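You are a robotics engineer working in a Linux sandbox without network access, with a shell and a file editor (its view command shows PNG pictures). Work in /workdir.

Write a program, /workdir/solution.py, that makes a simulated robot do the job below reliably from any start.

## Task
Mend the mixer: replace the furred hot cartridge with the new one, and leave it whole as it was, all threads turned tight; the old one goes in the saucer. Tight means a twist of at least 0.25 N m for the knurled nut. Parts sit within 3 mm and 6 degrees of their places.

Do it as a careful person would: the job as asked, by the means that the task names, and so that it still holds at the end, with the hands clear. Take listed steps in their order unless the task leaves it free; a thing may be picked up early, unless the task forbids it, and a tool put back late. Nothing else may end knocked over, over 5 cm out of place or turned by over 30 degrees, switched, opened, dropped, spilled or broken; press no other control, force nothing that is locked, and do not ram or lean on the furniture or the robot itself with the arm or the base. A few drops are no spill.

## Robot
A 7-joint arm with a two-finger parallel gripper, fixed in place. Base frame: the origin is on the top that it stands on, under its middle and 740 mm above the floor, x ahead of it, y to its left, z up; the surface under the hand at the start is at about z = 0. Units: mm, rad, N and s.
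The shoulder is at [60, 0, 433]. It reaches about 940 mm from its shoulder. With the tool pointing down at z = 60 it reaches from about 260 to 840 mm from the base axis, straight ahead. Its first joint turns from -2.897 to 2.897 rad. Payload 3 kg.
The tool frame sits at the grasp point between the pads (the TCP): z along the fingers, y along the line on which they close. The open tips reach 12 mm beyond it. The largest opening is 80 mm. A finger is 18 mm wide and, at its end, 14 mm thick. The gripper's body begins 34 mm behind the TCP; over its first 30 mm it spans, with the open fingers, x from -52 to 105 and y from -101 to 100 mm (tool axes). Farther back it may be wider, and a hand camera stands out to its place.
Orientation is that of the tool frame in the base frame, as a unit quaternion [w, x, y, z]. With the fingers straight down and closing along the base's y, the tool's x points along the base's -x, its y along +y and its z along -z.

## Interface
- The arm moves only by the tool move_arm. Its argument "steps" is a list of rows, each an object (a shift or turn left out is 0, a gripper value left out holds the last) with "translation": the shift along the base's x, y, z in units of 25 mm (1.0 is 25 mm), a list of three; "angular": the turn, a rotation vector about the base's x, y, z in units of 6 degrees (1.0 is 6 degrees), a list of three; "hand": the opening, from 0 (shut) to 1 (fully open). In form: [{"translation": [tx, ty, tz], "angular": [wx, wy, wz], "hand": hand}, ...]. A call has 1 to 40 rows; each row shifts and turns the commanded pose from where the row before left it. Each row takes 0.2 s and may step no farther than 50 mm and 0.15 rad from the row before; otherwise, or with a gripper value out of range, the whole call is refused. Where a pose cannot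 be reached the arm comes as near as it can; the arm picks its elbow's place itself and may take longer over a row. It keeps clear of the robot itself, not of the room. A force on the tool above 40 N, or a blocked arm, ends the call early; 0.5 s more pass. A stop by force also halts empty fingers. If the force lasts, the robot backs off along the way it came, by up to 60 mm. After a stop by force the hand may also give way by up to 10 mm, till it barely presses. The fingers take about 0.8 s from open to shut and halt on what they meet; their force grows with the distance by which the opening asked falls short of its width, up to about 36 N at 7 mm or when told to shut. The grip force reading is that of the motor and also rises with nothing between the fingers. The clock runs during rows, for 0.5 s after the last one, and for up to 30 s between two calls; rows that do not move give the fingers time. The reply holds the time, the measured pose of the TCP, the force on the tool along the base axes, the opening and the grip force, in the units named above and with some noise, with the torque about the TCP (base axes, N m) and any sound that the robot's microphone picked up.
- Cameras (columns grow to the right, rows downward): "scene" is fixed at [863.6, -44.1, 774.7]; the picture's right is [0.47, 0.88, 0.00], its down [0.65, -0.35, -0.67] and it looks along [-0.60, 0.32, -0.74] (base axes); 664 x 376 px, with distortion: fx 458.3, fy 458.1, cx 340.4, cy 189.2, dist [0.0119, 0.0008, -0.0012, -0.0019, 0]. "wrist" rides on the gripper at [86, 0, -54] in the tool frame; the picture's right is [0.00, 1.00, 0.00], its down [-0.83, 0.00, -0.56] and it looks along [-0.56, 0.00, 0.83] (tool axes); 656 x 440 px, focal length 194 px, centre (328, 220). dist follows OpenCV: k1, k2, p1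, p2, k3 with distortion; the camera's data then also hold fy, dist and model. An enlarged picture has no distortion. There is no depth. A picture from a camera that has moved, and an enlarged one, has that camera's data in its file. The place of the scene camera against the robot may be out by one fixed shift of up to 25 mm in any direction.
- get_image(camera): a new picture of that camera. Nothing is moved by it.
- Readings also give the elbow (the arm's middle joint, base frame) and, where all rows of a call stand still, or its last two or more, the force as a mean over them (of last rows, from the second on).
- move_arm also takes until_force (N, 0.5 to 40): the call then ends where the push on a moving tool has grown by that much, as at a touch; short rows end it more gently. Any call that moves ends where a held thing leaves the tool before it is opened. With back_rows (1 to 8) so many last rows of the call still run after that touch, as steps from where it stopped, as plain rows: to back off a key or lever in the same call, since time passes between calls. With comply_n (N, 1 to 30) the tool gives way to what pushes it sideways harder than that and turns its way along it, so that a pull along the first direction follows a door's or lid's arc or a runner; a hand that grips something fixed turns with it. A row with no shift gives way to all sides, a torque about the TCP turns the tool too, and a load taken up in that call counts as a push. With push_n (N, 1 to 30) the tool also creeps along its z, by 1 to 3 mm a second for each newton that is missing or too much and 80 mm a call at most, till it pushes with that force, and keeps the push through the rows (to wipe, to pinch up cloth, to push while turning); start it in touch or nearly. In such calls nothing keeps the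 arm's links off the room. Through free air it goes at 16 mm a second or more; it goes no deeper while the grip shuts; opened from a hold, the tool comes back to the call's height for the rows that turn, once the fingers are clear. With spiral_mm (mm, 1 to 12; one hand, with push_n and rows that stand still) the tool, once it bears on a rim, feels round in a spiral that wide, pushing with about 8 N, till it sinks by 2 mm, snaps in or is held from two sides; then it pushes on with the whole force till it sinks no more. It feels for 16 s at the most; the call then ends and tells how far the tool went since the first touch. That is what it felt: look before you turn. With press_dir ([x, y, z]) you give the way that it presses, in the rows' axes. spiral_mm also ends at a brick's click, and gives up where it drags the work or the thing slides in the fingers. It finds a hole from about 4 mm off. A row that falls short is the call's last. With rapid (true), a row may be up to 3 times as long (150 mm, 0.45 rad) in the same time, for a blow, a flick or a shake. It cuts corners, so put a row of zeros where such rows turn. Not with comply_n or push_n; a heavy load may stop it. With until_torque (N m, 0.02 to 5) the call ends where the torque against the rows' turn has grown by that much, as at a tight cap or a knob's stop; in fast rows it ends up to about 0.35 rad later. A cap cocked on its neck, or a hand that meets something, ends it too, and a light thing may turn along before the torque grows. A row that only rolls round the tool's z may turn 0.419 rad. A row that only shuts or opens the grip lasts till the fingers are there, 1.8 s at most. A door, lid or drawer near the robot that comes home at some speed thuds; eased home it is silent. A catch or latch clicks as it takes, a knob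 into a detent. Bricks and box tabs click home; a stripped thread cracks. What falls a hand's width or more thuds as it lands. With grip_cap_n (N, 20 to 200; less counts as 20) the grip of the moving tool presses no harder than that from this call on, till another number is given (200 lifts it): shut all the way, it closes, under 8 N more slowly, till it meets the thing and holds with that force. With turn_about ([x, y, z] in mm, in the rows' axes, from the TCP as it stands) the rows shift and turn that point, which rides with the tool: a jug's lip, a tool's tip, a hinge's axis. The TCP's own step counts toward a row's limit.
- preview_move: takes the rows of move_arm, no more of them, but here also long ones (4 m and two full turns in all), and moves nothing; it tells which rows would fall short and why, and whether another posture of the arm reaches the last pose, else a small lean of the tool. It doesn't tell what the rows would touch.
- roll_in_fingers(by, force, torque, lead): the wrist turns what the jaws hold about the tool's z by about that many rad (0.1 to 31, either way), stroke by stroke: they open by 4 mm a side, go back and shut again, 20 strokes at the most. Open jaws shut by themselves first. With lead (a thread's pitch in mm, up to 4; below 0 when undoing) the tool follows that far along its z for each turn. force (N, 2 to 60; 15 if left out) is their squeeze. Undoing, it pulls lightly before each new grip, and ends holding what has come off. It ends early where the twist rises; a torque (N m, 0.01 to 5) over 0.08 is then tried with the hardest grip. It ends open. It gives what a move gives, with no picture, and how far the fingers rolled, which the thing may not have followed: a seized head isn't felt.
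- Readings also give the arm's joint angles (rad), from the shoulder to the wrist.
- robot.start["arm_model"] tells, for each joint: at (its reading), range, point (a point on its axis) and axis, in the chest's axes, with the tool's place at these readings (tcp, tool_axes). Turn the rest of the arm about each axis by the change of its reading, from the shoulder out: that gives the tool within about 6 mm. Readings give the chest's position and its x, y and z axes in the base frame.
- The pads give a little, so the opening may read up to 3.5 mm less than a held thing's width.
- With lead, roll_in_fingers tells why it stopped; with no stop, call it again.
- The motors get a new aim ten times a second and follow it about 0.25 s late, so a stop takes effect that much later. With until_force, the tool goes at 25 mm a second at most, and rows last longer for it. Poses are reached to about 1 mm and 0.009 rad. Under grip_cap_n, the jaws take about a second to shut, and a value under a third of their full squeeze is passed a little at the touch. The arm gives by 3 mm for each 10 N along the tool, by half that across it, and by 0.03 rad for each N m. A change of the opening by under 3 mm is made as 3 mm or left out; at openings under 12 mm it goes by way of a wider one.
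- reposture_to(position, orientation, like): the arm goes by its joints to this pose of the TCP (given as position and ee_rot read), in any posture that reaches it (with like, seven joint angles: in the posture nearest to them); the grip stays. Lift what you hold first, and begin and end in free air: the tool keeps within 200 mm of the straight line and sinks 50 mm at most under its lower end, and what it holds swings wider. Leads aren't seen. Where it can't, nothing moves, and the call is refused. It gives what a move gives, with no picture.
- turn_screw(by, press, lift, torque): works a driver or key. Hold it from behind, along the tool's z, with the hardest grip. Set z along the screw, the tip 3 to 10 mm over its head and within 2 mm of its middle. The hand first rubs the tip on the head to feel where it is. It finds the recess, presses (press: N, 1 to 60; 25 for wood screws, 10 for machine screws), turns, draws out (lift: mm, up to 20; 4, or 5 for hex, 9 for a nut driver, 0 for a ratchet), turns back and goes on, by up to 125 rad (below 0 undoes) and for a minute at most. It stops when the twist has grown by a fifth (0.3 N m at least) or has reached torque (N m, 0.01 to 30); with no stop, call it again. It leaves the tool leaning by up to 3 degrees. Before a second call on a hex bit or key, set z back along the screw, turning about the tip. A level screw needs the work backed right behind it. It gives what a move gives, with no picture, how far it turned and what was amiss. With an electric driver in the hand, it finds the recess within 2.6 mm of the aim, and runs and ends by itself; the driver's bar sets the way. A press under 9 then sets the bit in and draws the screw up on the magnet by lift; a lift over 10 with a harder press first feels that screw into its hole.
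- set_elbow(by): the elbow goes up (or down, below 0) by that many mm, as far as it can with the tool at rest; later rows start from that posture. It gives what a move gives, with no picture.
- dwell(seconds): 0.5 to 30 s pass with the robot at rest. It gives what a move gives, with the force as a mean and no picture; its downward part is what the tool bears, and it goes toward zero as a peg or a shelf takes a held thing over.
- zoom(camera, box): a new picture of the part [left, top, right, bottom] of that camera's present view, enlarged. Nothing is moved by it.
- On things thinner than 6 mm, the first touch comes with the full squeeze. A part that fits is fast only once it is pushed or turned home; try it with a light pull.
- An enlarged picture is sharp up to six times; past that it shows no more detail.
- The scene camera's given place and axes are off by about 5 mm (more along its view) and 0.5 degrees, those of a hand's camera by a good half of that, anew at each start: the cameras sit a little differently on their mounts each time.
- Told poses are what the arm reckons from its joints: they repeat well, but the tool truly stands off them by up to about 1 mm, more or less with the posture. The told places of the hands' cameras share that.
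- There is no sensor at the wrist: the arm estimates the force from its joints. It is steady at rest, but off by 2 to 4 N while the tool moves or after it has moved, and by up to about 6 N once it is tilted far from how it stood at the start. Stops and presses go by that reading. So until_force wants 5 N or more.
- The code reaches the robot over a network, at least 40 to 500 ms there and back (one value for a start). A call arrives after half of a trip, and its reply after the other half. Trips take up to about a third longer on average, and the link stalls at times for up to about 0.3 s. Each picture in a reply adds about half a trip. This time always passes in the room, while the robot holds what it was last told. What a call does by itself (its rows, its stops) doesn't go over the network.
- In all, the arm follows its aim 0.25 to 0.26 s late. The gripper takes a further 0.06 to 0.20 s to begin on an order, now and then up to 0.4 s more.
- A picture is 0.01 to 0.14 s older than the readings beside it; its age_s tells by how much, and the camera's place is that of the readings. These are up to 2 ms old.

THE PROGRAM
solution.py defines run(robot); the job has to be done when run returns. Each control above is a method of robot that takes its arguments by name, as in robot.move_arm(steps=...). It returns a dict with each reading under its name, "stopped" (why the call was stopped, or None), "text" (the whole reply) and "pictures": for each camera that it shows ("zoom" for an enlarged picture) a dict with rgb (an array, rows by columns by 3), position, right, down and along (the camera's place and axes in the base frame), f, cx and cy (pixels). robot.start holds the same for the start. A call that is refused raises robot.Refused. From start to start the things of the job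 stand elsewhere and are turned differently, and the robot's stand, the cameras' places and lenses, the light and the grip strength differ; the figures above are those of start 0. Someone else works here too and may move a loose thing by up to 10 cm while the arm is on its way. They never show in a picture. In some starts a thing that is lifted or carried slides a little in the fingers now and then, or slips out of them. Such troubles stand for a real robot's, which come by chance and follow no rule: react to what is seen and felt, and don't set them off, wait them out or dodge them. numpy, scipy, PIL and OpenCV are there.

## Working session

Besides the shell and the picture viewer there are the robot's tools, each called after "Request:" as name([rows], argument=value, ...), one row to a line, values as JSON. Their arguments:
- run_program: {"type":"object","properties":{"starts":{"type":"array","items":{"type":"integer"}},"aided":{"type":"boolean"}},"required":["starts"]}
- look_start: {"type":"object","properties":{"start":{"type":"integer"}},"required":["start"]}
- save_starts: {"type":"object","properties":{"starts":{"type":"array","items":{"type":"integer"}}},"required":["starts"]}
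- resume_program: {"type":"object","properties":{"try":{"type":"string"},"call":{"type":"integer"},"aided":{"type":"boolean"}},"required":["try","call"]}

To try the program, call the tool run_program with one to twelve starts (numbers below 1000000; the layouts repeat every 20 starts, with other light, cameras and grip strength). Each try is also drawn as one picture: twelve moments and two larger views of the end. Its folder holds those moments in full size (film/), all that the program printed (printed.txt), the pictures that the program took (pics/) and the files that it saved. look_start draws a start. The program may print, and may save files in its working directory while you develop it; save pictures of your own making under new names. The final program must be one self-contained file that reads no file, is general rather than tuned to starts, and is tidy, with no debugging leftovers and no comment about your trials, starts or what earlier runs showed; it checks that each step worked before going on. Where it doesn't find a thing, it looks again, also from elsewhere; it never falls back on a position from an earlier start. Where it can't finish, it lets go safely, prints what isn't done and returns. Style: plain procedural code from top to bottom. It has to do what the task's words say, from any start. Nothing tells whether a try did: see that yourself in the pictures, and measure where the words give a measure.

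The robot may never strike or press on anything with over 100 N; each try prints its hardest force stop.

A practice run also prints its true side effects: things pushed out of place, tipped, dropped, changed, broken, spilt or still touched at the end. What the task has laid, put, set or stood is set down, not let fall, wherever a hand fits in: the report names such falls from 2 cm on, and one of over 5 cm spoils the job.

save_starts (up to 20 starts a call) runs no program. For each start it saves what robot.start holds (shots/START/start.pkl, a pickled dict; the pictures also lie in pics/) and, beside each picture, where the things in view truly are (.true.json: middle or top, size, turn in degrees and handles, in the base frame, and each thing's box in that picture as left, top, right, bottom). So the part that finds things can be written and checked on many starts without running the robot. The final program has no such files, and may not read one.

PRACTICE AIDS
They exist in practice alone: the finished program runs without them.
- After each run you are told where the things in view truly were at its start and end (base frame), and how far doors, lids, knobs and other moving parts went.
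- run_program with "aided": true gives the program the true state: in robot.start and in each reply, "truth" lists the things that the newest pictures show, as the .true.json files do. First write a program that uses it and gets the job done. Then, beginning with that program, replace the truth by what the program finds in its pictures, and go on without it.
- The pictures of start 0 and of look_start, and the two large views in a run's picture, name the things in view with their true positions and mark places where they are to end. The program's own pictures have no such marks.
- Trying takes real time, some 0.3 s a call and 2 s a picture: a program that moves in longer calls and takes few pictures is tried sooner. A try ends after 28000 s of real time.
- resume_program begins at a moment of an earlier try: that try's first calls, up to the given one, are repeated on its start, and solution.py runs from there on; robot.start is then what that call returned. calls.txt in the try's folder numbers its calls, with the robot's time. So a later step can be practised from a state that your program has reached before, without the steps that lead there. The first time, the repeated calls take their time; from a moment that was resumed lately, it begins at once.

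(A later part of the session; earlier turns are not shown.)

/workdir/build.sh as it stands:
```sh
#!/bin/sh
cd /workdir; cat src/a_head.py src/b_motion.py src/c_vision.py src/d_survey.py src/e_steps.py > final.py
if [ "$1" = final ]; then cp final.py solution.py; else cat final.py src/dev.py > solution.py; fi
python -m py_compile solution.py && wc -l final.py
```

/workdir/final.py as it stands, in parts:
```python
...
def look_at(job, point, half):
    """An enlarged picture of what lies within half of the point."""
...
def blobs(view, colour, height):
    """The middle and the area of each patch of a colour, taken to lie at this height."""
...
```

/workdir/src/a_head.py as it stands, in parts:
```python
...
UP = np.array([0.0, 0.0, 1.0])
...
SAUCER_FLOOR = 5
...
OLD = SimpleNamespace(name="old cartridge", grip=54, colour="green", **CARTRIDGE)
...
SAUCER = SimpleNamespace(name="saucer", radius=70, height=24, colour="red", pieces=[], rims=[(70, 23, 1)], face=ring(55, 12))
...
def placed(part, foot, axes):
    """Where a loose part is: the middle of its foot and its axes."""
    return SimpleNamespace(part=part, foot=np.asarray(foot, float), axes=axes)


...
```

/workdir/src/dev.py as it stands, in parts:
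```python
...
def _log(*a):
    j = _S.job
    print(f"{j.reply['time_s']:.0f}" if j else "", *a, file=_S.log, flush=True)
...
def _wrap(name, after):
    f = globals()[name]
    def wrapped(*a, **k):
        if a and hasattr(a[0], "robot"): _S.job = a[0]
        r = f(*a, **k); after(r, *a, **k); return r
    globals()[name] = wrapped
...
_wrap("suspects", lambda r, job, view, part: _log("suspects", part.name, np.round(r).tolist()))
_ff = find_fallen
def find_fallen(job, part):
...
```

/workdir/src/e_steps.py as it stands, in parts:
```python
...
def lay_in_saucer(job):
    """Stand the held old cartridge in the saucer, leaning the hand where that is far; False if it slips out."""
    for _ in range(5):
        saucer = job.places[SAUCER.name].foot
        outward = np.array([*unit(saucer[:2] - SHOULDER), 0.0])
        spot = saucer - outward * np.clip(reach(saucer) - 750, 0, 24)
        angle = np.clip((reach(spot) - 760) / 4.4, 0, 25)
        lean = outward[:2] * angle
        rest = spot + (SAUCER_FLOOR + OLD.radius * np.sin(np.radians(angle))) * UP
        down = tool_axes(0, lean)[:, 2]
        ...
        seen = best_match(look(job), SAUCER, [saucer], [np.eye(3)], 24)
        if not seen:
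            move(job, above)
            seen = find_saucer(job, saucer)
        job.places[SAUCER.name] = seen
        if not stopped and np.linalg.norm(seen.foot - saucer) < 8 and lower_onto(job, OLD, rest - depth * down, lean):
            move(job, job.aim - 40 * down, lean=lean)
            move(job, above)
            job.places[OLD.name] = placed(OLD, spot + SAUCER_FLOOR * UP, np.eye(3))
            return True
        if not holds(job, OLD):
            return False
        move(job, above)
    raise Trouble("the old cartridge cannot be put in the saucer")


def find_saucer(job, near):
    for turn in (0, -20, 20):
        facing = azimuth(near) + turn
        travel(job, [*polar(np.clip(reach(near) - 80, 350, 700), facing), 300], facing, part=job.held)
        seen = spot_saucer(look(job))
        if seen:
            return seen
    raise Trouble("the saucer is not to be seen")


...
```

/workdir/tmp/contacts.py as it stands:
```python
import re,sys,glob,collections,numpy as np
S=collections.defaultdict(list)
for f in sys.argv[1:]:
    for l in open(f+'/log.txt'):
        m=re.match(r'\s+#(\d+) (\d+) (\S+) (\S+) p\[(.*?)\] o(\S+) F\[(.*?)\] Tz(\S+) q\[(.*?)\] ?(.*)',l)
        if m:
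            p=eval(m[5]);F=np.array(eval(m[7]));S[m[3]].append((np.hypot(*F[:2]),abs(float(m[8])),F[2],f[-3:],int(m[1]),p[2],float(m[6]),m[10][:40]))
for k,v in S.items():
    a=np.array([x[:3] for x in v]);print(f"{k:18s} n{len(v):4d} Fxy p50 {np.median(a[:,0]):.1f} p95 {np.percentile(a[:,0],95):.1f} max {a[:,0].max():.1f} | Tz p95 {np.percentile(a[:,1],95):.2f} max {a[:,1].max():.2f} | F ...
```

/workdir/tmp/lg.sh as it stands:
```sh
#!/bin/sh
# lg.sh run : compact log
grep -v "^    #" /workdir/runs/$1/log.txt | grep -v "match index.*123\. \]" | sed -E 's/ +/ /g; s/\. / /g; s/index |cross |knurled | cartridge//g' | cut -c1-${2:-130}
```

```bash
cd /workdir && python - <<'E'
p='src/e_steps.py';s=open(p).read()
s=s.replace('''            job.places[OLD.name] = placed(OLD, spot + SAUCER_FLOOR * UP, np.eye(3))
            return True
''','''            job.places[OLD.name] = placed(OLD, spot + SAUCER_FLOOR * UP, np.eye(3))
            return is_in_saucer(job)
''')
s=s.replace('''def find_saucer(job, near):''','''def is_in_saucer(job):
    saucer = job.places[SAUCER.name].foot
    return any(area > 60 and np.linalg.norm((place - saucer)[:2]) < 55 for place, area in blobs(look_at(job, saucer + 20 * UP, 75), OLD.colour, 20))


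def find_saucer(job, near):''')
s=s.replace('''leaning the hand where that is far; False if it slips out."""''','''leaning the hand where that is far; False if it does not end there."""''')
open(p,'w').write(s)
p='src/dev.py';s=open(p).read()
s=s.replace('_ff = find_fallen','_wrap("is_in_saucer", lambda r, job: _log("insaucer", r))\n_ff = find_fallen')
open(p,'w').write(s)
E
./build.sh
```

```text
1336 final.py
```

Request:
run_program(starts=[205,212,213,214,215,216,217,218,219,228,233,223], aided=true)

```text
start 205: the program ran to its end; ended at 657 s after 373 calls; force stops 0; side effects: none; picture: runs/036_start205/film.png
truly, at the start (base frame, mm): spare mixer tap middle [473.0, 341.0, 124.0], turned -15.0 degrees; new cartridge middle [190.0, 283.0, 34.0], turned -10.0 degrees; chrome shroud middle [394.0, 337.0, 79.0], turned -15.0 degrees; cross head middle [394.0, 337.0, 112.0], turned -15.0 degrees; chrome shroud middle [539.0, 298.0, 79.0], turned -15.0 degrees; cross head middle [539.0, 298.0, 112.0], turned -15.0 degrees; hot index button middle [394.0, 337.0, 129.0], turned -15.0 degrees; cold index button middle [539.0, 298.0, 129.0], turned -15.0 degrees; mixer scrap top [749.0, 281.0, 5.0], turned 36.0 degrees; blue parts tray middle [144.0, 311.0, 5.0], turned -10.0 degrees; mixer tap leaflet middle [411.0, 583.0, 133.0], turned 2.0 degrees
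truly, at the end (base frame, mm): spare mixer tap middle [472.0, 340.0, 124.0], turned -15.0 degrees; chrome shroud middle [394.0, 337.0, 79.0], turned -15.0 degrees; cross head middle [394.0, 337.0, 112.0], turned -15.0 degrees; chrome shroud middle [539.0, 298.0, 79.0], turned -15.0 degrees; cross head middle [539.0, 298.0, 112.0], turned -15.0 degrees; hot index button middle [394.0, 336.0, 129.0], turned -14.0 degrees; cold index button middle [539.0, 298.0, 129.0], turned -15.0 degrees; furred hot cartridge middle [753.0, 283.0, 35.0], turned 22.0 degrees; mixer scrap top [749.0, 281.0, 5.0], turned 36.0 degrees; mixer tap leaflet middle [411.0, 583.0, 133.0], turned 2.0 degrees; blue parts tray middle [144.0, 311.0, 5.0], turned -10.0 degrees
SEARCH index button [540.5  89.9   0. ] yaw -0 up 1.0 true [540.0, 90.0, 7.0] yaw 9.0 tilt 0

start 212: the program ran to its end; ended at 671 s after 358 calls; force stops 0; side effects: none; picture: runs/036_start212/film.png
truly, at the start (base frame, mm): spare mixer tap middle [504.0, 285.0, 124.0], turned 17.0 degrees; new cartridge middle [254.0, 271.0, 34.0], turned 7.0 degrees; chrome shroud middle [439.0, 240.0, 79.0], turned 17.0 degrees; cross head middle [439.0, 240.0, 112.0], turned 17.0 degrees; chrome shroud middle [583.0, 284.0, 79.0], turned 17.0 degrees; cross head middle [583.0, 284.0, 112.0], turned 17.0 degrees; hot index button middle [439.0, 240.0, 129.0], turned 17.0 degrees; cold index button middle [583.0, 284.0, 129.0], turned 17.0 degrees; mixer scrap top [811.0, 268.0, 5.0], turned 18.0 degrees; mixer tap leaflet middle [518.0, 557.0, 133.0], turned 4.0 degrees; blue parts tray middle [201.0, 285.0, 5.0], turned 7.0 degrees
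truly, at the end (base frame, mm): spare mixer tap middle [504.0, 285.0, 124.0], turned 17.0 degrees; chrome shroud middle [439.0, 241.0, 79.0], turned 17.0 degrees; cross head middle [438.0, 241.0, 112.0], turned 20.0 degrees; chrome shroud middle [582.0, 284.0, 79.0], turned 17.0 degrees; cross head middle [582.0, 284.0, 112.0], turned 17.0 degrees; hot index button middle [439.0, 240.0, 129.0], turned 17.0 degrees; cold index button middle [582.0, 283.0, 129.0], turned 17.0 degrees; furred hot cartridge middle [786.0, 259.0, 35.0], turned 19.0 degrees; mixer scrap top [811.0, 268.0, 5.0], turned 18.0 degrees; blue parts tray middle [201.0, 285.0, 5.0], turned 7.0 degrees; mixer tap leaflet middle [518.0, 557.0, 133.0], turned 4.0 degrees

start 213: the program ran to its end; ended at 645 s after 360 calls; force stops 0; side effects: none; picture: runs/036_start213/film.png
truly, at the start (base frame, mm): spare mixer tap middle [248.0, 537.0, 124.0], turned 47.0 degrees; new cartridge middle [-7.0, 366.0, 34.0], turned 45.0 degrees; chrome shroud middle [214.0, 466.0, 79.0], turned 47.0 degrees; cross head middle [214.0, 466.0, 112.0], turned 47.0 degrees; chrome shroud middle [317.0, 576.0, 79.0], turned 47.0 degrees; cross head middle [317.0, 576.0, 112.0], turned 47.0 degrees; hot index button middle [214.0, 466.0, 129.0], turned 47.0 degrees; cold index button middle [317.0, 576.0, 129.0], turned 47.0 degrees; mixer scrap top [419.0, 731.0, 5.0], turned 45.0 degrees
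truly, at the end (base frame, mm): spare mixer tap middle [247.0, 537.0, 124.0], turned 47.0 degrees; chrome shroud middle [212.0, 465.0, 79.0], turned 47.0 degrees; cross head middle [213.0, 466.0, 112.0], turned 43.0 degrees; chrome shroud middle [316.0, 575.0, 79.0], turned 47.0 degrees; cross head middle [316.0, 575.0, 112.0], turned 47.0 degrees; hot index button middle [214.0, 465.0, 129.0], turned 47.0 degrees; cold index button middle [316.0, 575.0, 129.0], turned 47.0 degrees; furred hot cartridge middle [407.0, 709.0, 35.0], turned 64.0 degrees; mixer scrap top [419.0, 731.0, 5.0], turned 45.0 degrees; blue parts tray middle [-56.0, 345.0, 5.0], turned 45.0 degrees; mixer tap leaflet middle [-87.0, 678.0, 133.0], turned 43.0 degrees; saucer middle [419.0, 731.0, 12.0], turned 45.0 degrees

start 214: the program ran to its end; ended at 668 s after 378 calls; force stops 0; side effects: none; picture: runs/036_start214/film.png
truly, at the start (base frame, mm): spare mixer tap middle [512.0, 212.0, 124.0], turned -30.0 degrees; new cartridge middle [228.0, 245.0, 34.0], turned 6.0 degrees; chrome shroud middle [435.0, 228.0, 79.0], turned -30.0 degrees; cross head middle [435.0, 228.0, 112.0], turned -30.0 degrees; chrome shroud middle [566.0, 154.0, 79.0], turned -30.0 degrees; cross head middle [566.0, 154.0, 112.0], turned -30.0 degrees; hot index button middle [435.0, 228.0, 129.0], turned -30.0 degrees; cold index button middle [566.0, 154.0, 129.0], turned -30.0 degrees; mixer scrap top [771.0, 351.0, 5.0], turned -1.0 degrees
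truly, at the end (base frame, mm): spare mixer tap middle [511.0, 211.0, 124.0], turned -28.0 degrees; chrome shroud middle [433.0, 225.0, 79.0], turned -28.0 degrees; cross head middle [433.0, 225.0, 112.0], turned -28.0 degrees; chrome shroud middle [565.0, 154.0, 79.0], turned -28.0 degrees; cross head middle [565.0, 154.0, 112.0], turned -28.0 degrees; hot index button middle [433.0, 225.0, 129.0], turned -28.0 degrees; cold index button middle [565.0, 154.0, 129.0], turned -28.0 degrees; furred hot cartridge middle [750.0, 339.0, 35.0], turned 26.0 degrees; mixer scrap top [771.0, 351.0, 5.0], turned -1.0 degrees; mixer tap leaflet middle [412.0, 558.0, 133.0], turned 0.0 degrees; blue parts tray middle [176.0, 259.0, 5.0], turned 6.0 degrees
SEARCH knurled nut [  8.5 385.1   0. ] yaw -0 up 1.0 true [8.0, 386.0, 12.0] yaw 85.0 tilt 0

start 215: the program ran to its end; ended at 760 s after 379 calls; force stops 0; side effects: none; picture: runs/036_start215/film.png
truly, at the start (base frame, mm): spare mixer tap middle [379.0, 324.0, 124.0], turned -37.0 degrees; new cartridge middle [94.0, 305.0, 34.0], turned 7.0 degrees; chrome shroud middle [304.0, 349.0, 79.0], turned -37.0 degrees; cross head middle [304.0, 349.0, 112.0], turned -37.0 degrees; chrome shroud middle [425.0, 260.0, 79.0], turned -37.0 degrees; cross head middle [425.0, 260.0, 112.0], turned -37.0 degrees; hot index button middle [304.0, 349.0, 129.0], turned -37.0 degrees; cold index button middle [425.0, 260.0, 129.0], turned -37.0 degrees; mixer scrap top [624.0, 297.0, 5.0], turned 10.0 degrees; mixer tap leaflet middle [321.0, 603.0, 133.0], turned 5.0 degrees
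truly, at the end (base frame, mm): spare mixer tap middle [377.0, 323.0, 124.0], turned -36.0 degrees; chrome shroud middle [302.0, 347.0, 79.0], turned -45.0 degrees; cross head middle [302.0, 347.0, 112.0], turned -36.0 degrees; chrome shroud middle [424.0, 260.0, 79.0], turned -36.0 degrees; cross head middle [424.0, 260.0, 112.0], turned -36.0 degrees; hot index button middle [302.0, 347.0, 129.0], turned -36.0 degrees; cold index button middle [424.0, 260.0, 129.0], turned -36.0 degrees; furred hot cartridge middle [622.0, 298.0, 35.0], turned 28.0 degrees; mixer scrap top [624.0, 297.0, 5.0], turned 10.0 degrees; mixer tap leaflet middle [321.0, 603.0, 133.0], turned 5.0 degrees; blue parts tray middle [42.0, 319.0, 5.0], turned 7.0 degrees; saucer middle [624.0, 297.0, 12.0], turned 10.0 degrees

start 216: the program ran to its end; ended at 843 s after 379 calls; force stops 0; side effects: none; picture: runs/036_start216/film.png
truly, at the start (base frame, mm): spare mixer tap middle [569.0, 220.0, 124.0], turned 23.0 degrees; new cartridge middle [289.0, 251.0, 34.0], turned 12.0 degrees; chrome shroud middle [510.0, 169.0, 79.0], turned 23.0 degrees; cross head middle [510.0, 169.0, 112.0], turned 23.0 degrees; chrome shroud middle [648.0, 228.0, 79.0], turned 23.0 degrees; cross head middle [648.0, 228.0, 112.0], turned 23.0 degrees; hot index button middle [510.0, 169.0, 129.0], turned 23.0 degrees; cold index button middle [648.0, 228.0, 129.0], turned 23.0 degrees; mixer scrap top [803.0, 217.0, 5.0], turned 0.0 degrees; mixer tap leaflet middle [644.0, 489.0, 133.0], turned -5.0 degrees; blue parts tray middle [236.0, 260.0, 5.0], turned 12.0 degrees
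truly, at the end (base frame, mm): spare mixer tap middle [569.0, 221.0, 124.0], turned 23.0 degrees; chrome shroud middle [508.0, 170.0, 79.0], turned 22.0 degrees; cross head middle [508.0, 170.0, 112.0], turned -159.0 degrees; chrome shroud middle [647.0, 227.0, 79.0], turned 23.0 degrees; cross head middle [647.0, 227.0, 112.0], turned 23.0 degrees; hot index button middle [509.0, 170.0, 129.0], turned 35.0 degrees; cold index button middle [647.0, 227.0, 129.0], turned 23.0 degrees; furred hot cartridge middle [782.0, 207.0, 35.0], turned 22.0 degrees; mixer scrap top [803.0, 217.0, 5.0], turned 0.0 degrees; mixer tap leaflet middle [644.0, 489.0, 133.0], turned -5.0 degrees; blue parts tray middle [236.0, 260.0, 5.0], turned 12.0 degrees; saucer middle [803.0, 217.0, 12.0], turned 0.0 degrees
SLIP index button [514.  21.  74.] call 58
SEARCH index button [559.3  51.1   0. ] yaw 0 up 1.0 true [560.0, 51.0, 7.0] yaw -13.0 tilt 0
SLIP cross head [487. 102. 152.] call 84
SEARCH cross head [425.6 121.8   0. ] yaw 25 up 1.0 true [427.0, 122.0, 12.0] yaw -154.0 tilt 0

start 217: the program ran to its end; ended at 677 s after 375 calls; force stops 0; side effects: none; picture: runs/036_start217/film.png
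truly, at the start (base frame, mm): spare mixer tap middle [497.0, 313.0, 124.0], turned -8.0 degrees; new cartridge middle [210.0, 279.0, 34.0], turned -5.0 degrees; chrome shroud middle [419.0, 300.0, 79.0], turned -8.0 degrees; cross head middle [419.0, 300.0, 112.0], turned -8.0 degrees; chrome shroud middle [567.0, 278.0, 79.0], turned -8.0 degrees; cross head middle [567.0, 278.0, 112.0], turned -8.0 degrees; hot index button middle [419.0, 300.0, 129.0], turned -8.0 degrees; cold index button middle [567.0, 278.0, 129.0], turned -8.0 degrees; mixer scrap top [755.0, 320.0, 5.0], turned 32.0 degrees; mixer tap leaflet middle [432.0, 595.0, 133.0], turned 6.0 degrees; saucer middle [755.0, 320.0, 12.0], turned 32.0 degrees; blue parts tray middle [162.0, 303.0, 5.0], turned -5.0 degrees
truly, at the end (base frame, mm): spare mixer tap middle [496.0, 312.0, 124.0], turned -8.0 degrees; chrome shroud middle [418.0, 299.0, 79.0], turned -8.0 degrees; cross head middle [418.0, 299.0, 112.0], turned -11.0 degrees; chrome shroud middle [567.0, 278.0, 79.0], turned -8.0 degrees; cross head middle [567.0, 278.0, 112.0], turned -8.0 degrees; hot index button middle [419.0, 299.0, 129.0], turned -8.0 degrees; cold index button middle [567.0, 278.0, 129.0], turned -8.0 degrees; furred hot cartridge middle [741.0, 314.0, 35.0], turned 24.0 degrees; mixer scrap top [755.0, 320.0, 5.0], turned 32.0 degrees; mixer tap leaflet middle [432.0, 595.0, 133.0], turned 6.0 degrees; blue parts tray middle [162.0, 303.0, 5.0], turned -5.0 degrees; saucer middle [755.0, 320.0, 12.0], turned 32.0 degrees
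SLIP cross head [418. 299. 151.] call 70

start 218: the program ran to its end; ended at 696 s after 388 calls; force stops 1, the hardest at 40 N; side effects: none; picture: runs/036_start218/film.png
truly, at the start (base frame, mm): spare mixer tap middle [364.0, 224.0, 124.0], turned -45.0 degrees; new cartridge middle [79.0, 317.0, 34.0], turned 12.0 degrees; chrome shroud middle [295.0, 261.0, 79.0], turned -45.0 degrees; cross head middle [295.0, 261.0, 112.0], turned -45.0 degrees; chrome shroud middle [400.0, 154.0, 79.0], turned -45.0 degrees; cross head middle [400.0, 154.0, 112.0], turned -45.0 degrees; hot index button middle [295.0, 261.0, 129.0], turned -45.0 degrees; cold index button middle [400.0, 154.0, 129.0], turned -45.0 degrees; mixer scrap top [648.0, 334.0, 5.0], turned -24.0 degrees; mixer tap leaflet middle [422.0, 602.0, 133.0], turned -2.0 degrees; blue parts tray middle [26.0, 326.0, 5.0], turned 12.0 degrees
truly, at the end (base frame, mm): spare mixer tap middle [361.0, 224.0, 124.0], turned -44.0 degrees; chrome shroud middle [290.0, 257.0, 79.0], turned -44.0 degrees; cross head middle [291.0, 258.0, 112.0], turned -45.0 degrees; chrome shroud middle [398.0, 154.0, 79.0], turned -44.0 degrees; cross head middle [398.0, 154.0, 112.0], turned -44.0 degrees; hot index button middle [291.0, 258.0, 129.0], turned -43.0 degrees; cold index button middle [399.0, 154.0, 129.0], turned -44.0 degrees; furred hot cartridge middle [649.0, 337.0, 35.0], turned 30.0 degrees; mixer scrap top [648.0, 334.0, 5.0], turned -24.0 degrees; blue parts tray middle [26.0, 326.0, 5.0], turned 12.0 degrees; mixer tap leaflet middle [422.0, 602.0, 133.0], turned -2.0 degrees

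start 219: the program ran to its end; ended at 740 s after 372 calls; force stops 0; side effects: none; picture: runs/036_start219/film.png
truly, at the start (base frame, mm): spare mixer tap middle [421.0, 199.0, 124.0], turned -15.0 degrees; chrome shroud middle [342.0, 195.0, 79.0], turned -15.0 degrees; cross head middle [342.0, 195.0, 112.0], turned -15.0 degrees; chrome shroud middle [487.0, 157.0, 79.0], turned -15.0 degrees; cross head middle [487.0, 157.0, 112.0], turned -15.0 degrees; hot index button middle [342.0, 195.0, 129.0], turned -15.0 degrees; cold index button middle [487.0, 157.0, 129.0], turned -15.0 degrees; mixer scrap top [658.0, 241.0, 5.0], turned -3.0 degrees
truly, at the end (base frame, mm): spare mixer tap middle [420.0, 199.0, 124.0], turned -15.0 degrees; chrome shroud middle [341.0, 197.0, 79.0], turned -15.0 degrees; cross head middle [341.0, 196.0, 112.0], turned -18.0 degrees; chrome shroud middle [486.0, 157.0, 79.0], turned -15.0 degrees; cross head middle [486.0, 157.0, 112.0], turned -15.0 degrees; hot index button middle [341.0, 195.0, 129.0], turned -16.0 degrees; cold index button middle [486.0, 157.0, 129.0], turned -15.0 degrees; furred hot cartridge middle [662.0, 239.0, 35.0], turned 22.0 degrees; mixer scrap top [658.0, 241.0, 5.0], turned -3.0 degrees; mixer tap leaflet middle [471.0, 509.0, 133.0], turned 11.0 degrees; blue parts tray middle [69.0, 293.0, 5.0], turned -4.0 degrees; saucer middle [658.0, 241.0, 12.0], turned -3.0 degrees

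start 228: the program ran to its end; ended at 716 s after 358 calls; force stops 0; side effects: none; picture: runs/036_start228/film.png
truly, at the start (base frame, mm): spare mixer tap middle [586.0, 196.0, 124.0], turned -27.0 degrees; new cartridge middle [281.0, 315.0, 34.0], turned 10.0 degrees; chrome shroud middle [508.0, 208.0, 79.0], turned -27.0 degrees; cross head middle [508.0, 208.0, 112.0], turned -27.0 degrees; chrome shroud middle [643.0, 141.0, 79.0], turned -27.0 degrees; cross head middle [643.0, 141.0, 112.0], turned -27.0 degrees; hot index button middle [508.0, 208.0, 129.0], turned -27.0 degrees; cold index button middle [643.0, 141.0, 129.0], turned -27.0 degrees; mixer scrap top [843.0, 350.0, 5.0], turned 26.0 degrees
truly, at the end (base frame, mm): spare mixer tap middle [586.0, 195.0, 124.0], turned -26.0 degrees; chrome shroud middle [508.0, 208.0, 79.0], turned -27.0 degrees; cross head middle [508.0, 207.0, 112.0], turned -29.0 degrees; chrome shroud middle [642.0, 141.0, 79.0], turned -26.0 degrees; cross head middle [642.0, 141.0, 112.0], turned -26.0 degrees; hot index button middle [508.0, 207.0, 129.0], turned -26.0 degrees; cold index button middle [642.0, 141.0, 129.0], turned -26.0 degrees; furred hot cartridge middle [819.0, 340.0, 35.0], turned 24.0 degrees; mixer scrap top [843.0, 350.0, 5.0], turned 26.0 degrees; blue parts tray middle [228.0, 326.0, 5.0], turned 10.0 degrees; mixer tap leaflet middle [503.0, 604.0, 133.0], turned 0.0 degrees

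start 233: the program ran to its end; ended at 622 s after 358 calls; force stops 0; side effects: none; picture: runs/036_start233/film.png
truly, at the start (base frame, mm): spare mixer tap middle [248.0, 537.0, 124.0], turned 47.0 degrees; new cartridge middle [-7.0, 366.0, 34.0], turned 45.0 degrees; chrome shroud middle [214.0, 466.0, 79.0], turned 47.0 degrees; cross head middle [214.0, 466.0, 112.0], turned 47.0 degrees; chrome shroud middle [316.0, 576.0, 79.0], turned 47.0 degrees; cross head middle [316.0, 576.0, 112.0], turned 47.0 degrees; hot index button middle [214.0, 466.0, 129.0], turned 47.0 degrees; cold index button middle [316.0, 576.0, 129.0], turned 47.0 degrees; mixer scrap top [419.0, 731.0, 5.0], turned 45.0 degrees; saucer middle [419.0, 731.0, 12.0], turned 45.0 degrees
truly, at the end (base frame, mm): spare mixer tap middle [248.0, 536.0, 124.0], turned 47.0 degrees; chrome shroud middle [215.0, 464.0, 79.0], turned 53.0 degrees; cross head middle [215.0, 465.0, 112.0], turned 45.0 degrees; chrome shroud middle [316.0, 575.0, 79.0], turned 47.0 degrees; cross head middle [316.0, 575.0, 112.0], turned 47.0 degrees; hot index button middle [215.0, 465.0, 129.0], turned 48.0 degrees; cold index button middle [316.0, 575.0, 129.0], turned 47.0 degrees; furred hot cartridge middle [408.0, 708.0, 35.0], turned 64.0 degrees; mixer scrap top [419.0, 731.0, 5.0], turned 45.0 degrees; blue parts tray middle [-56.0, 345.0, 5.0], turned 45.0 degrees; mixer tap leaflet middle [-87.0, 678.0, 133.0], turned 43.0 degrees; saucer middle [419.0, 731.0, 12.0], turned 45.0 degrees

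start 223: the program ran to its end; ended at 626 s after 356 calls; force stops 0; side effects: none; picture: runs/036_start223/film.png
truly, at the start (base frame, mm): spare mixer tap middle [521.0, 330.0, 124.0], turned -8.0 degrees; new cartridge middle [253.0, 243.0, 34.0], turned -8.0 degrees; chrome shroud middle [443.0, 317.0, 79.0], turned -8.0 degrees; cross head middle [443.0, 317.0, 112.0], turned -8.0 degrees; chrome shroud middle [592.0, 296.0, 79.0], turned -8.0 degrees; cross head middle [592.0, 296.0, 112.0], turned -8.0 degrees; hot index button middle [443.0, 317.0, 129.0], turned -8.0 degrees; cold index button middle [592.0, 296.0, 129.0], turned -8.0 degrees; mixer scrap top [796.0, 353.0, 5.0], turned 10.0 degrees
truly, at the end (base frame, mm): spare mixer tap middle [520.0, 329.0, 124.0], turned -7.0 degrees; chrome shroud middle [443.0, 314.0, 79.0], turned -13.0 degrees; cross head middle [443.0, 314.0, 112.0], turned -8.0 degrees; chrome shroud middle [591.0, 295.0, 79.0], turned -7.0 degrees; cross head middle [591.0, 295.0, 112.0], turned -7.0 degrees; hot index button middle [442.0, 314.0, 129.0], turned -12.0 degrees; cold index button middle [591.0, 295.0, 129.0], turned -7.0 degrees; furred hot cartridge middle [775.0, 343.0, 35.0], turned 26.0 degrees; mixer scrap top [796.0, 353.0, 5.0], turned 10.0 degrees; mixer tap leaflet middle [461.0, 545.0, 133.0], turned 1.0 degrees; blue parts tray middle [206.0, 269.0, 5.0], turned -8.0 degrees
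```

```bash
cd /workdir
python tmp/contacts.py runs/036_start2* | sed 's/np.float64//g' | cut -c1-230; grep -h -E "insaucer" runs/036*/log.txt | tr '\n' ' '; for s in runs/036*; do grep mount $s/log.txt | tail -1 | sed -E 's/ +/ /g'; done; grep -n -B8 -A12 -E "stopped.*(40|above|limit|too)" runs/036_start218/log.txt | sed -E 's/ +/ /g' | cut -c1-200 | head -60
```

```text
survey             n  12 Fxy p50 0.7 p95 2.8 max 2.9 | Tz p95 0.18 max 0.20 | Fz -2.0..0.4 []
overview           n  50 Fxy p50 1.5 p95 3.1 max 3.4 | Tz p95 0.22 max 0.29 | Fz -2.4..1.7 []
find_mixer         n  12 Fxy p50 1.4 p95 2.3 max 2.3 | Tz p95 0.25 max 0.27 | Fz -1.6..0.9 []
go_over_valve      n 413 Fxy p50 1.3 p95 2.8 max 3.8 | Tz p95 0.23 max 0.34 | Fz -3.3..2.6 []
calibrate          n  84 Fxy p50 1.3 p95 2.2 max 3.7 | Tz p95 0.25 max 0.33 | Fz -2.5..1.9 []
take_off           n 244 Fxy p50 1.3 p95 3.1 max 5.1 | Tz p95 0.27 max 0.42 | Fz -4.0..4.0 []
park               n  94 Fxy p50 1.0 p95 2.8 max 3.7 | Tz p95 0.27 max 0.45 | Fz -4.0..2.4 []
lower_onto         n 116 Fxy p50 1.2 p95 2.5 max 3.8 | Tz p95 0.27 max 0.34 | Fz -2.0..2.4 []
unscrew            n 254 Fxy p50 3.5 p95 6.5 max 7.3 | Tz p95 0.25 max 0.31 | Fz -13.1..6.8 [('216', 137, (7.3), 0.21, 91.5, 39.8), ('213', 106, (7.0), 0.2, 91.4, 39.5), ('223', 143, (6.9), 0.2, 93.7, 40.4)]
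regrip_nut         n1137 Fxy p50 1.4 p95 3.5 max 7.5 | Tz p95 0.23 max 0.49 | Fz -3.4..4.2 [('219', 299, (7.5), 0.25, 90.0, 39.4), ('215', 167, (6.1), 0.18, 94.2, 39.4)]
lay_in_saucer      n  66 Fxy p50 1.2 p95 2.7 max 3.1 | Tz p95 0.26 max 0.29 | Fz -3.5..1.1 []
pick               n 243 Fxy p50 1.1 p95 2.8 max 3.9 | Tz p95 0.28 max 0.35 | Fz -3.1..3.1 []
put_on             n 128 Fxy p50 1.3 p95 3.3 max 5.2 | Tz p95 0.28 max 0.32 | Fz -3.8..6.5 []
refit              n 120 Fxy p50 1.2 p95 2.9 max 3.6 | Tz p95 0.25 max 0.32 | Fz -3.0..3.2 []
tighten            n 203 Fxy p50 2.8 p95 5.7 max 7.9 | Tz p95 0.27 max 0.58 | Fz -3.9..5.0 [('214', 298, (7.9), 0.16, 91.4, 40.2), ('205', 227, (6.9), 0.15, 93.7, 40.5), ('218', 300, (6.6), 0.12, 91.5, 39.2)]
sightings          n   4 Fxy p50 1.2 p95 1.4 max 1.4 | Tz p95 0.32 max 0.35 | Fz -0.6..1.0 []
inspect            n  16 Fxy p50 1.5 p95 3.1 max 3.5 | Tz p95 0.20 max 0.20 | Fz -1.4..1.0 []
leave              n  24 Fxy p50 1.3 p95 2.6 max 2.8 | Tz p95 0.18 max 0.24 | Fz -3.2..0.7 []
find_fallen        n   3 Fxy p50 1.3 p95 1.3 max 1.3 | Tz p95 0.23 max 0.24 | Fz -1.1..0.3 []
319 insaucer True 350 insaucer True 331 insaucer True 329 insaucer True 386 insaucer True 492 insaucer True 354 insaucer True 348 insaucer True 370 insaucer True 320 insaucer True 372 insaucer True 321 insaucer True  #279 500 tighten move p[394.5, 336.0, 91.2] o39.2 F[2.5, -1.3, 1.1] Tz-0.28 q[1.0, 0.6, -0.2, 2.4, 0.4, 0.2, 1.2] ['stopped in row 11: the torque grew by the amount asked; the commanded ']
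 #282 547 tighten move p[438.5, 240.2, 90.8] o39.1 F[2.9, 1.2, -0.5] Tz-0.43 q[0.5, 0.5, 0.0, 2.5, -0.1, 0.1, 0.2] ['stopped in row 6: the torque grew by the amount asked; the commanded p']
 #284 527 tighten move p[214.3, 467.4, 90.5] o39.3 F[-1.0, -0.3, -2.4] Tz0.17 q[1.0, 0.6, 0.2, 2.3, -0.5, 0.3, 0.2] ['stopped in row 3: the torque grew by the amount asked; the commanded p']
 #302 548 tighten move p[435.5, 225.0, 90.3] o39.1 F[-0.3, 1.3, 0.9] Tz-0.09 q[0.4, 0.5, 0.1, 2.5, -0.2, 0.1, 0.6] ['stopped in row 3: the torque grew by the amount asked; the commanded p']
 #303 615 tighten move p[302.1, 347.0, 90.6] o39.4 F[-0.4, 0.2, -1.0] Tz-0.08 q[1.0, 0.5, -0.0, 2.6, -0.0, 0.1, 1.2] ['stopped in row 4: the torque grew by the amount asked; the commanded p']
 #303 705 tighten move p[508.7, 169.6, 90.1] o39.2 F[1.9, -0.6, 0.6] Tz-0.19 q[0.6, 0.6, -0.2, 2.4, 0.5, 0.2, -0.6] ['stopped in row 6: the torque grew by the amount asked; the commanded p']
 #299 550 tighten move p[418.7, 298.5, 90.9] o39.1 F[1.0, 0.1, 0.7] Tz-0.15 q[0.7, 0.5, -0.0, 2.4, 0.0, 0.2, 0.5] ['stopped in row 4: the torque grew by the amount asked; the commanded p']
 #312 567 tighten move p[292.8, 258.9, 90.9] o39.2 F[-1.4, -0.5, -1.1] Tz-0.58 q[1.2, 0.5, -0.1, 2.7, 1.2, 0.0, 0.3] ['stopped in row 4: the torque grew by the amount asked; the commanded p']
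 #296 598 tighten move p[342.3, 196.0, 89.9] o39.4 F[-1.6, 2.1, 2.2] Tz-0.04 q[0.6, 0.4, -0.0, 2.8, -0.3, -0.1, 0.4] ['stopped in row 2: the torque grew by the amount asked; the commanded p']
 #280 510 tighten move p[442.6, 314.2, 90.2] o39.3 F[0.5, 1.5, -0.9] Tz0.02 q[0.4, 0.6, 0.2, 2.3, -0.5, 0.3, 1.0] ['stopped in row 6: the torque grew by the amount asked; the commanded p']
 #282 581 tighten move p[508.2, 206.3, 90.6] o40.2 F[-1.6, 0.3, 0.2] Tz-0.04 q[0.7, 0.6, -0.2, 2.3, 0.4, 0.2, 1.1] ['stopped in row 11: the torque grew by the amount asked; the commanded ']
 #282 507 tighten move p[215.4, 465.0, 91.1] o40.2 F[-0.5, 1.0, -0.2] Tz-0.09 q[1.0, 0.6, 0.2, 2.3, -0.5, 0.3, 0.3] ['stopped in row 4: the torque grew by the amount asked; the commanded p']
55- #49 69 go_over_valve move p[294.4, 260.3, 166.6] o39.3 F[-1.0, 1.1, -1.2] Tz-0.05 q[0.7, 0.1, 0.2, 2.9, -0.1, 0.2, 1.7] 
56- #50 70 take_off move p[294.7, 259.7, 137.4] o39.3 F[-0.6, -1.4, 0.2] Tz-0.06 q[0.7, 0.2, 0.1, 2.8, -0.2, 0.1, 1.8] 
57- #51 72 take_off move p[294.7, 259.6, 137.4] o17.7 F[-0.3, -0.8, -0.6] Tz-0.17 q[0.7, 0.2, 0.1, 2.8, -0.2, 0.1, 1.8] ['heard: pop']
58- #52 73 take_off move p[294.8, 259.8, 143.3] o17.7 F[0.3, -0.3, -0.4] Tz-0.06 q[0.7, 0.2, 0.1, 2.8, -0.2, 0.1, 1.7] 
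59- #53 74 take_off move p[294.2, 259.6, 154.4] o17.7 F[1.1, -1.3, -1.8] Tz0.0 q[0.7, 0.2, 0.1, 2.9, -0.1, 0.1, 1.7] 
60-74 spot index button [235. 395. 0.] 0
61- #55 80 park move p[234.3, 395.0, 39.5] o17.7 F[0.2, -0.7, -2.1] Tz-0.08 q[0.9, 0.7, 0.1, 2.4, -0.9, 0.1, 0.6] 
62-80 depth index button 0.25 true [1.1 0.1 0.2] tilt 0
63: #57 83 lower_onto move p[234.2, 394.7, 15.2] o17.7 F[-0.3, -0.2, -0.3] Tz-0.15 q[0.9, 0.8, 0.1, 2.3, -1.0, 0.1, 0.6] ['stopped in row 11: the force on the tool changed by as much as was ask']
64- #58 84 lower_onto move p[234.2, 394.7, 15.1] o36.7 F[-0.3, -0.3, -0.6] Tz-0.16 q[0.9, 0.8, 0.1, 2.3, -1.0, 0.1, 0.6] 
65- #59 85 park move p[235.5, 394.8, 54.4] o36.7 F[-0.7, -0.1, -2.1] Tz-0.07 q[0.8, 0.7, 0.2, 2.4, -0.9, 0.1, 0.5] 
66-85 Done: take off the index button 59
67- #61 90 go_over_valve move p[295.1, 260.3, 153.8] o77.7 F[0.1, -0.6, -1.2] Tz-0.17 q[0.7, 0.2, 0.1, 2.9, -0.1, 0.1, 1.7] 
68-90 track True 0.7 hot err [-0.6 -0.5] yaw -45.0/-45.0
69- #63 92 go_over_valve move p[295.2, 260.4, 153.8] o77.7 F[0.5, -0.5, -0.6] Tz-0.15 q[0.7, 0.2, 0.1, 2.9, -0.1, 0.1, 1.7] 
70- #64 94 take_off move p[294.8, 260.8, 113.1] o77.7 F[0.9, -0.8, 0.5] Tz-0.15 q[0.8, 0.3, 0.0, 2.8, -0.1, -0.0, 1.7] 
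71- #65 96 take_off move p[294.9, 260.8, 113.0] o57.3 F[0.7, -0.9, 1.0] Tz-0.17 q[0.8, 0.3, 0.0, 2.8, -0.1, -0.0, 1.7] 
72- #66 97 take_off move p[294.5, 260.4, 118.9] o57.3 F[0.2, -0.2, -1.9] Tz-0.21 q[0.8, 0.3, 0.0, 2.8, -0.1, 0.0, 1.7] 
73- #67 99 take_off move p[294.5, 260.5, 151.6] o57.3 F[-0.1, 0.1, -1.2] Tz0.06 q[0.7, 0.2, 0.1, 2.9, -0.1, 0.1, 1.7] 
74-99 spot cross head [684. 170. 0.] 0
75- #69 106 park move p[685.0, 169.9, 38.6] o57.3 F[0.7, -0.2, -1.3] Tz-0.07 q[0.1, 1.0, 0.1, 1.7, -0.2, 0.5, 0.2] 
76-106 depth cross head -0.25 true [-0. 0.1 -0.9] tilt 0
77: #71 109 lower_onto move p[685.1, 170.2, 12.8] o57.3 F[-1.7, -0.8, 1.0] Tz-0.08 q[0.1, 1.0, 0.1, 1.6, -0.2, 0.5, 0.2] ['stopped in row 11: the force on the tool changed by as much as was ask']
78- #72 110 lower_onto move p[685.0, 170.3, 12.7] o76.3 F[-1.5, -0.6, 0.7] Tz-0.07 q[0.1, 1.0, 0.1, 1.6, -0.3, 0.5, 0.2] 
79- #73 111 park move p[683.4, 170.6, 53.8] o76.3 F[-0.3, -1.6, -2.3] Tz-0.25 q[0.1, 0.9, 0.1, 1.7, -0.2, 0.5, 0.2] 
80-111 Done: take off the cross head 73
81- #75 118 go_over_valve move p[294.5, 261.0, 152.0] o70.3 F[-0.5, -0.6, -0.2] Tz-0.02 q[0.6, 0.2, 0.2, 2.8, -0.3, 0.1, 1.8] 
82-118 track True 0.71 hot err [-0. -1.1] yaw -45.7/-45.0
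83- #77 119 go_over_valve move p[295.3, 260.1, 152.0] o70.3 F[-0.3, -1.2, -0.7] Tz0.01 q[0.5, 0.2, 0.2, 2.8, -0.3, 0.1, 1.8] 
84- #78 122 take_off move p[295.0, 259.6, 91.8] o70.3 F[-1.2, -0.3, -1.0] Tz-0.1 q[0.8, 0.4, -0.0, 2.8, -0.2, -0.1, 1.8] 
85- #79 124 take_off move p[295.1, 259.6, 91.8] o49.3 F[-0.4, 0.3, -0.4] Tz-0.2 q[0.8, 0.4, -0.0, 2.8, -0.2, -0.1, 1.8] 
86- #80 125 take_off move p[295.4, 259.8, 97.4] o49.3 F[-1.1, -0.9, -1.3] Tz-0.29 q[0.8, 0.4, -0.0, 2.8, -0.1, -0.0, 1.7] 
87- #81 127 take_off move p[294.6, 259.6, 172.6] o49.3 F[-0.5, -0.7, -0.1] Tz0.09 q[0.8, 0.1, 0.1, 2.9, -0.0, 0.2, 1.7] 
88-127 spot shroud [ 10. 560. 0.] 0
89- #83 137 park move p[9.1, 559.6, 58.4] o49.3 F[1.9, -0.9, 0.2] Tz-0.17 q[1.3, 0.8, 0.3, 2.0, -0.7, 0.4, 0.5] 
90-137 depth shroud -0.25 true [ 0.6 0.2 -0.6] tilt 0
91: #85 140 lower_onto move p[9.6, 560.3, 33.6] o49.3 F[-0.1, -0.5, 0.8] Tz-0.06 q[1.3, 0.9, 0.3, 2.0, -0.7, 0.4, 0.5] ['stopped in row 11: the force on the tool changed by as much as was ask']
92- #86 141 lower_onto move p[10.4, 559.9, 33.8] o68.3 F[0.1, -0.7, 0.2] Tz-0.05 q[1.3, 0.9, 0.3, 2.0, -0.7, 0.4, 0.5] 
93- #87 142 park move p[10.4, 558.7, 73.7] o68.3 F[0.8, -1.0, -0.8] Tz0.05 q[1.2, 0.8, 0.4, 2.1, -0.6, 0.4, 0.4] 
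94-142 Done: take off the shroud 87
95- #89 151 go_over_valve move p[294.8, 260.0, 151.8] o61.3 F[-0.4, -0.4, -0.2] Tz-0.18 q[0.8, 0.2, 0.1, 2.9, -0.1, 0.1, 1.7] 
96-151 track True 0.76 hot err [-0.4 -0.8] yaw -45.4/-45.0
97- #91 152 go_over_valve move p[294.7, 260.0, 151.8] o61.3 F[-0.5, -0.5, 0.5] Tz-0.23 q[0.8, 0.2, 0.1, 2.9, -0.1, 0.1, 1.7] 
98- #92 155 take_off move p[294.9, 259.5, 90.2] o61.3 F[1.4, 0.1, -0.3] Tz0.08 q[0.8, 0.4, -0.0, 2.8, -0.1, -0.1, 1.7] 
99- #93 157 take_off move p[295.2, 259.9, 90.4] o40.3 F[0.4, 0.7, 2.6] Tz-0.06 q[0.8, 0.4, -0.0, 2.8, -0.1, -0.1, 1.7] 
100- #94 159 unscrew move p[295.5, 260.7, 90.6] o40.3 F[1.6, 1.7, 0.3] Tz-0.05 q[0.8, 0.4, -0.1, 2.8, -0.4, -0.1, 1.2] 
101- #95 160 regrip_nut move p[295.0, 259.5, 90.7] o52.3 F[0.5, 0.2, -0.2] Tz-0.01 q[0.8, 0.4, -0.1, 2.8, -0.4, -0.1, 1.2] 
102- #96 162 regrip_nut move p[294.8, 259.0, 90.3] o52.3 F[1.6, -1.2, 0.5] Tz0.01 q[0.8, 0.4, 0.0, 2.8, 0.1, -0.1, 1.9] 
103- #97 164 regrip_nut move p[294.9, 259.2, 90.3] o40.3 F[0.6, -0.4, 0.8] Tz0.01 q[0.8, 0.4, 0.0, 2.8, 0.1, -0.1, 1.9] 
--
178- #172 305 unscrew move p[293.5, 259.8, 94.5] o39.2 F[-3.2, -0.6, -1.1] Tz0.08 q[0.8, 0.4, 0.0, 2.8, 0.2, -0.1, 0.7] 
179- #173 307 unscrew move p[293.8, 260.3, 96.8] o39.2 F[-1.6, -3.0, -2.0] Tz0.07 q[0.9, 0.4, 0.0, 2.8, 0.2, -0.0, 0.7] 
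180-307 undone 1133.5879600280507
181- #174 308 take_off move p[295.1, 260.8, 103.7] o39.2 F[-0.2, -1.0, -1.0] Tz-0.17 q[0.9, 0.4, 0.0, 2.8, 0.2, -0.0, 0.7] 
182- #175 310 take_off move p[294.9, 260.9, 158.9] o39.3 F[1.8, -0.5, -0.6] Tz-0.13 q[1.0, 0.1, -0.1, 2.9, 0.2, 0.1, 0.8] 
183-310 spot knurled nut [475. 35. 0.] 0
184- #177 316 park move p[474.9, 35.2, 45.6] o39.2 F[0.7, -1.7, -1.1] Tz0.07 q[0.2, 0.6, -0.0, 2.5, 0.7, 0.0, -0.5] 
185-316 depth knurled nut -0.75 true [-0.1 0.8 -0.9] tilt 0
186: #179 319 lower_onto move p[475.2, 36.0, 21.1] o39.3 F[1.8, -1.8, 0.1] Tz0.05 q[0.2, 0.7, 0.0, 2.4, 0.7, -0.0, -0.5] ['stopped in row 10: the force on the tool changed by as much as was ask']
187- #180 320 lower_onto move p[475.2, 36.0, 21.1] o59.3 F[1.7, -2.2, -0.4] Tz0.05 q[0.2, 0.7, 0.0, 2.4, 0.7, -0.0, -0.5] 
```

```bash
cd /workdir && grep -E "stopped" runs/036_start218/log.txt | sed -E 's/ +/ /g' | cut -c1-220; tmp/lg.sh 036_start218 110 | grep -E "track|depth|Done" | head -60
```

```text
 #57 83 lower_onto move p[234.2, 394.7, 15.2] o17.7 F[-0.3, -0.2, -0.3] Tz-0.15 q[0.9, 0.8, 0.1, 2.3, -1.0, 0.1, 0.6] ['stopped in row 11: the force on the tool changed by as much as was ask']
 #71 109 lower_onto move p[685.1, 170.2, 12.8] o57.3 F[-1.7, -0.8, 1.0] Tz-0.08 q[0.1, 1.0, 0.1, 1.6, -0.2, 0.5, 0.2] ['stopped in row 11: the force on the tool changed by as much as was ask']
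 #85 140 lower_onto move p[9.6, 560.3, 33.6] o49.3 F[-0.1, -0.5, 0.8] Tz-0.06 q[1.3, 0.9, 0.3, 2.0, -0.7, 0.4, 0.5] ['stopped in row 11: the force on the tool changed by as much as was ask']
 #179 319 lower_onto move p[475.2, 36.0, 21.1] o39.3 F[1.8, -1.8, 0.1] Tz0.05 q[0.2, 0.7, 0.0, 2.4, 0.7, -0.0, -0.5] ['stopped in row 10: the force on the tool changed by as much as was ask']
 #195 345 lower_onto move p[650.1, 337.6, 59.2] o8.2 F[-0.3, -1.5, -0.3] Tz-0.11 q[0.7, 1.0, -0.2, 1.6, 0.3, 0.6, -0.2] ['stopped in row 16: the force on the tool changed by as much as was ask']
 #213 371 put_on move p[292.7, 259.9, 133.1] o8.3 F[-0.6, -0.1, -2.0] Tz0.11 q[1.3, 0.3, -0.3, 2.8, 0.7, 0.1, 1.1] ['stopped in row 4: the force on the tool changed by as much as was aske']
 #214 384 put_on move p[292.2, 261.9, 116.9] o8.3 F[-1.2, -2.5, 6.5] Tz0.22 q[1.2, 0.3, -0.2, 2.8, 0.8, 0.1, 1.1] ['stopped in row 10: it sank and bears again, or is held from two sides;']
 #215 386 put_on move p[292.1, 261.8, 116.9] o8.3 F[1.7, -0.4, -1.1] Tz0.09 q[1.2, 0.3, -0.2, 2.8, 0.8, 0.1, 1.1] ['stopped in row 3: the force on the tool changed by as much as was aske']
 #236 416 put_on move p[292.8, 259.3, 94.5] o39.2 F[-2.9, -2.9, 2.5] Tz-0.03 q[1.1, 0.4, -0.0, 2.7, 1.1, 0.0, 0.0] ['stopped in row 20: the force on the tool passed its limit at 40 N (the']
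 #252 446 tighten move p[292.6, 258.3, 93.6] o39.4 F[-1.1, 1.1, -1.4] Tz-0.09 q[1.3, 0.5, -0.2, 2.7, 1.2, 0.1, 0.9] ['stopped in row 8: the torque grew by the amount asked; the commanded p']
 #312 567 tighten move p[292.8, 258.9, 90.9] o39.2 F[-1.4, -0.5, -1.1] Tz-0.58 q[1.2, 0.5, -0.1, 2.7, 1.2, 0.0, 0.3] ['stopped in row 4: the torque grew by the amount asked; the commanded p']
 #316 585 tighten roll p[291.4, 257.5, 90.5] o61.2 F[-0.8, -2.1, -0.8] Tz0.1 q[1.1, 0.5, -0.0, 2.7, 1.2, 0.0, 0.3] ['fingers rolled: 0.332', 'stopped: the twist at the wrist rose to the torque asked for']
 #337 624 put_on move p[290.5, 257.1, 91.9] o49.3 F[-2.6, -0.6, 0.0] Tz-0.05 q[1.3, 0.5, -0.2, 2.7, 1.3, 0.1, 0.6] ['stopped in row 25: the force on the tool changed by as much as was ask']
 #358 657 put_on move p[290.1, 258.9, 113.6] o57.2 F[-2.4, 1.5, -1.6] Tz-0.04 q[1.5, 0.4, -0.4, 2.7, 1.2, 0.2, 0.7] ['stopped in row 11: the force on the tool changed by as much as was ask']
 #379 683 put_on move p[290.3, 258.4, 137.2] o17.7 F[-0.1, -2.7, -0.6] Tz-0.03 q[1.6, 0.3, -0.5, 2.8, 0.9, 0.2, 0.9] ['heard: snap', 'stopped in row 4: the force on the tool changed by as much as was aske']
11 track True 0.67 hot err [-2.1 -0.2] yaw -45.3/-45.0
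22 Done: find the things 16
31 track True 0.74 hot err [-2.6 -0.7] yaw -45.3/-45.0
49 track True 0.7 hot err [-0.5 -0.5] yaw -45.6/-45.0
58 Done: locate the hot valve 45
67 track True 0.7 hot err [-0.3 -0.8] yaw -45.6/-45.0
80 depth button 0.25 true [1.1 0.1 0.2] tilt 0
85 Done: take off the button 59
90 track True 0.7 hot err [-0.6 -0.5] yaw -45.0/-45.0
106 depth head -0.25 true [-0 0.1 -0.9] tilt 0
111 Done: take off the head 73
118 track True 0.71 hot err [-0 -1.1] yaw -45.7/-45.0
137 depth shroud -0.25 true [ 0.6 0.2 -0.6] tilt 0
142 Done: take off the shroud 87
151 track True 0.76 hot err [-0.4 -0.8] yaw -45.4/-45.0
316 depth nut -0.75 true [-0.1 0.8 -0.9] tilt 0
321 Done: unscrew the nut 181
327 track True 0.76 hot err [ 0.1 -0.8] yaw -44.7/-45.0
341 depth old 0.75 true [ 1.2 -0.2 -0.1] tilt 0
348 Done: put the old in the saucer 199
367 track True 0.76 hot err [-0.3 -1.1] yaw -44.7/-45.0
368 depth new -2.25 true [-1.8 0.5 -0.2] tilt 0
390 track True 0.76 hot err [ 0.1 -1.1] yaw -44.7/-45.0
391 Done: fit the new 222
408 track True 0.77 hot err [-0.4 -1.2] yaw -44.7/-45.0
410 depth nut 0.0 true [ 0.1 -0.2 -0.8] tilt 0
590 track True 0.76 hot err [-0.4 -1 ] yaw -43.7/-44.0
592 Done: screw the nut tight 323
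616 track True 0.77 hot err [-0.3 -1 ] yaw -43.7/-44.0
618 depth shroud -1.25 true [0.2 0.5 0.2] tilt 0
629 track True 0.68 hot err [-0.3 -0.7] yaw -44.0/-44.0
630 Done: fit the shroud 344
651 track True 0.69 hot err [-0.4 -0.5] yaw -44.0/-44.0
653 depth head 0.0 true [-0.6 0.1 0.4] tilt 0
660 track True 0.67 hot err [-0.6 -0.5] yaw -43.4/-44.0
662 Done: fit the head 365
679 track True 0.7 hot err [-0.7 -0.3] yaw -43.7/-44.0
681 depth button -1.0 true [-0.5 0.4 -1 ] tilt 1
687 track True 0.69 hot err [ 0.1 -0.4] yaw -43.7/-44.0
689 Done: fit the button 386
689 Done: press the button home 386
```

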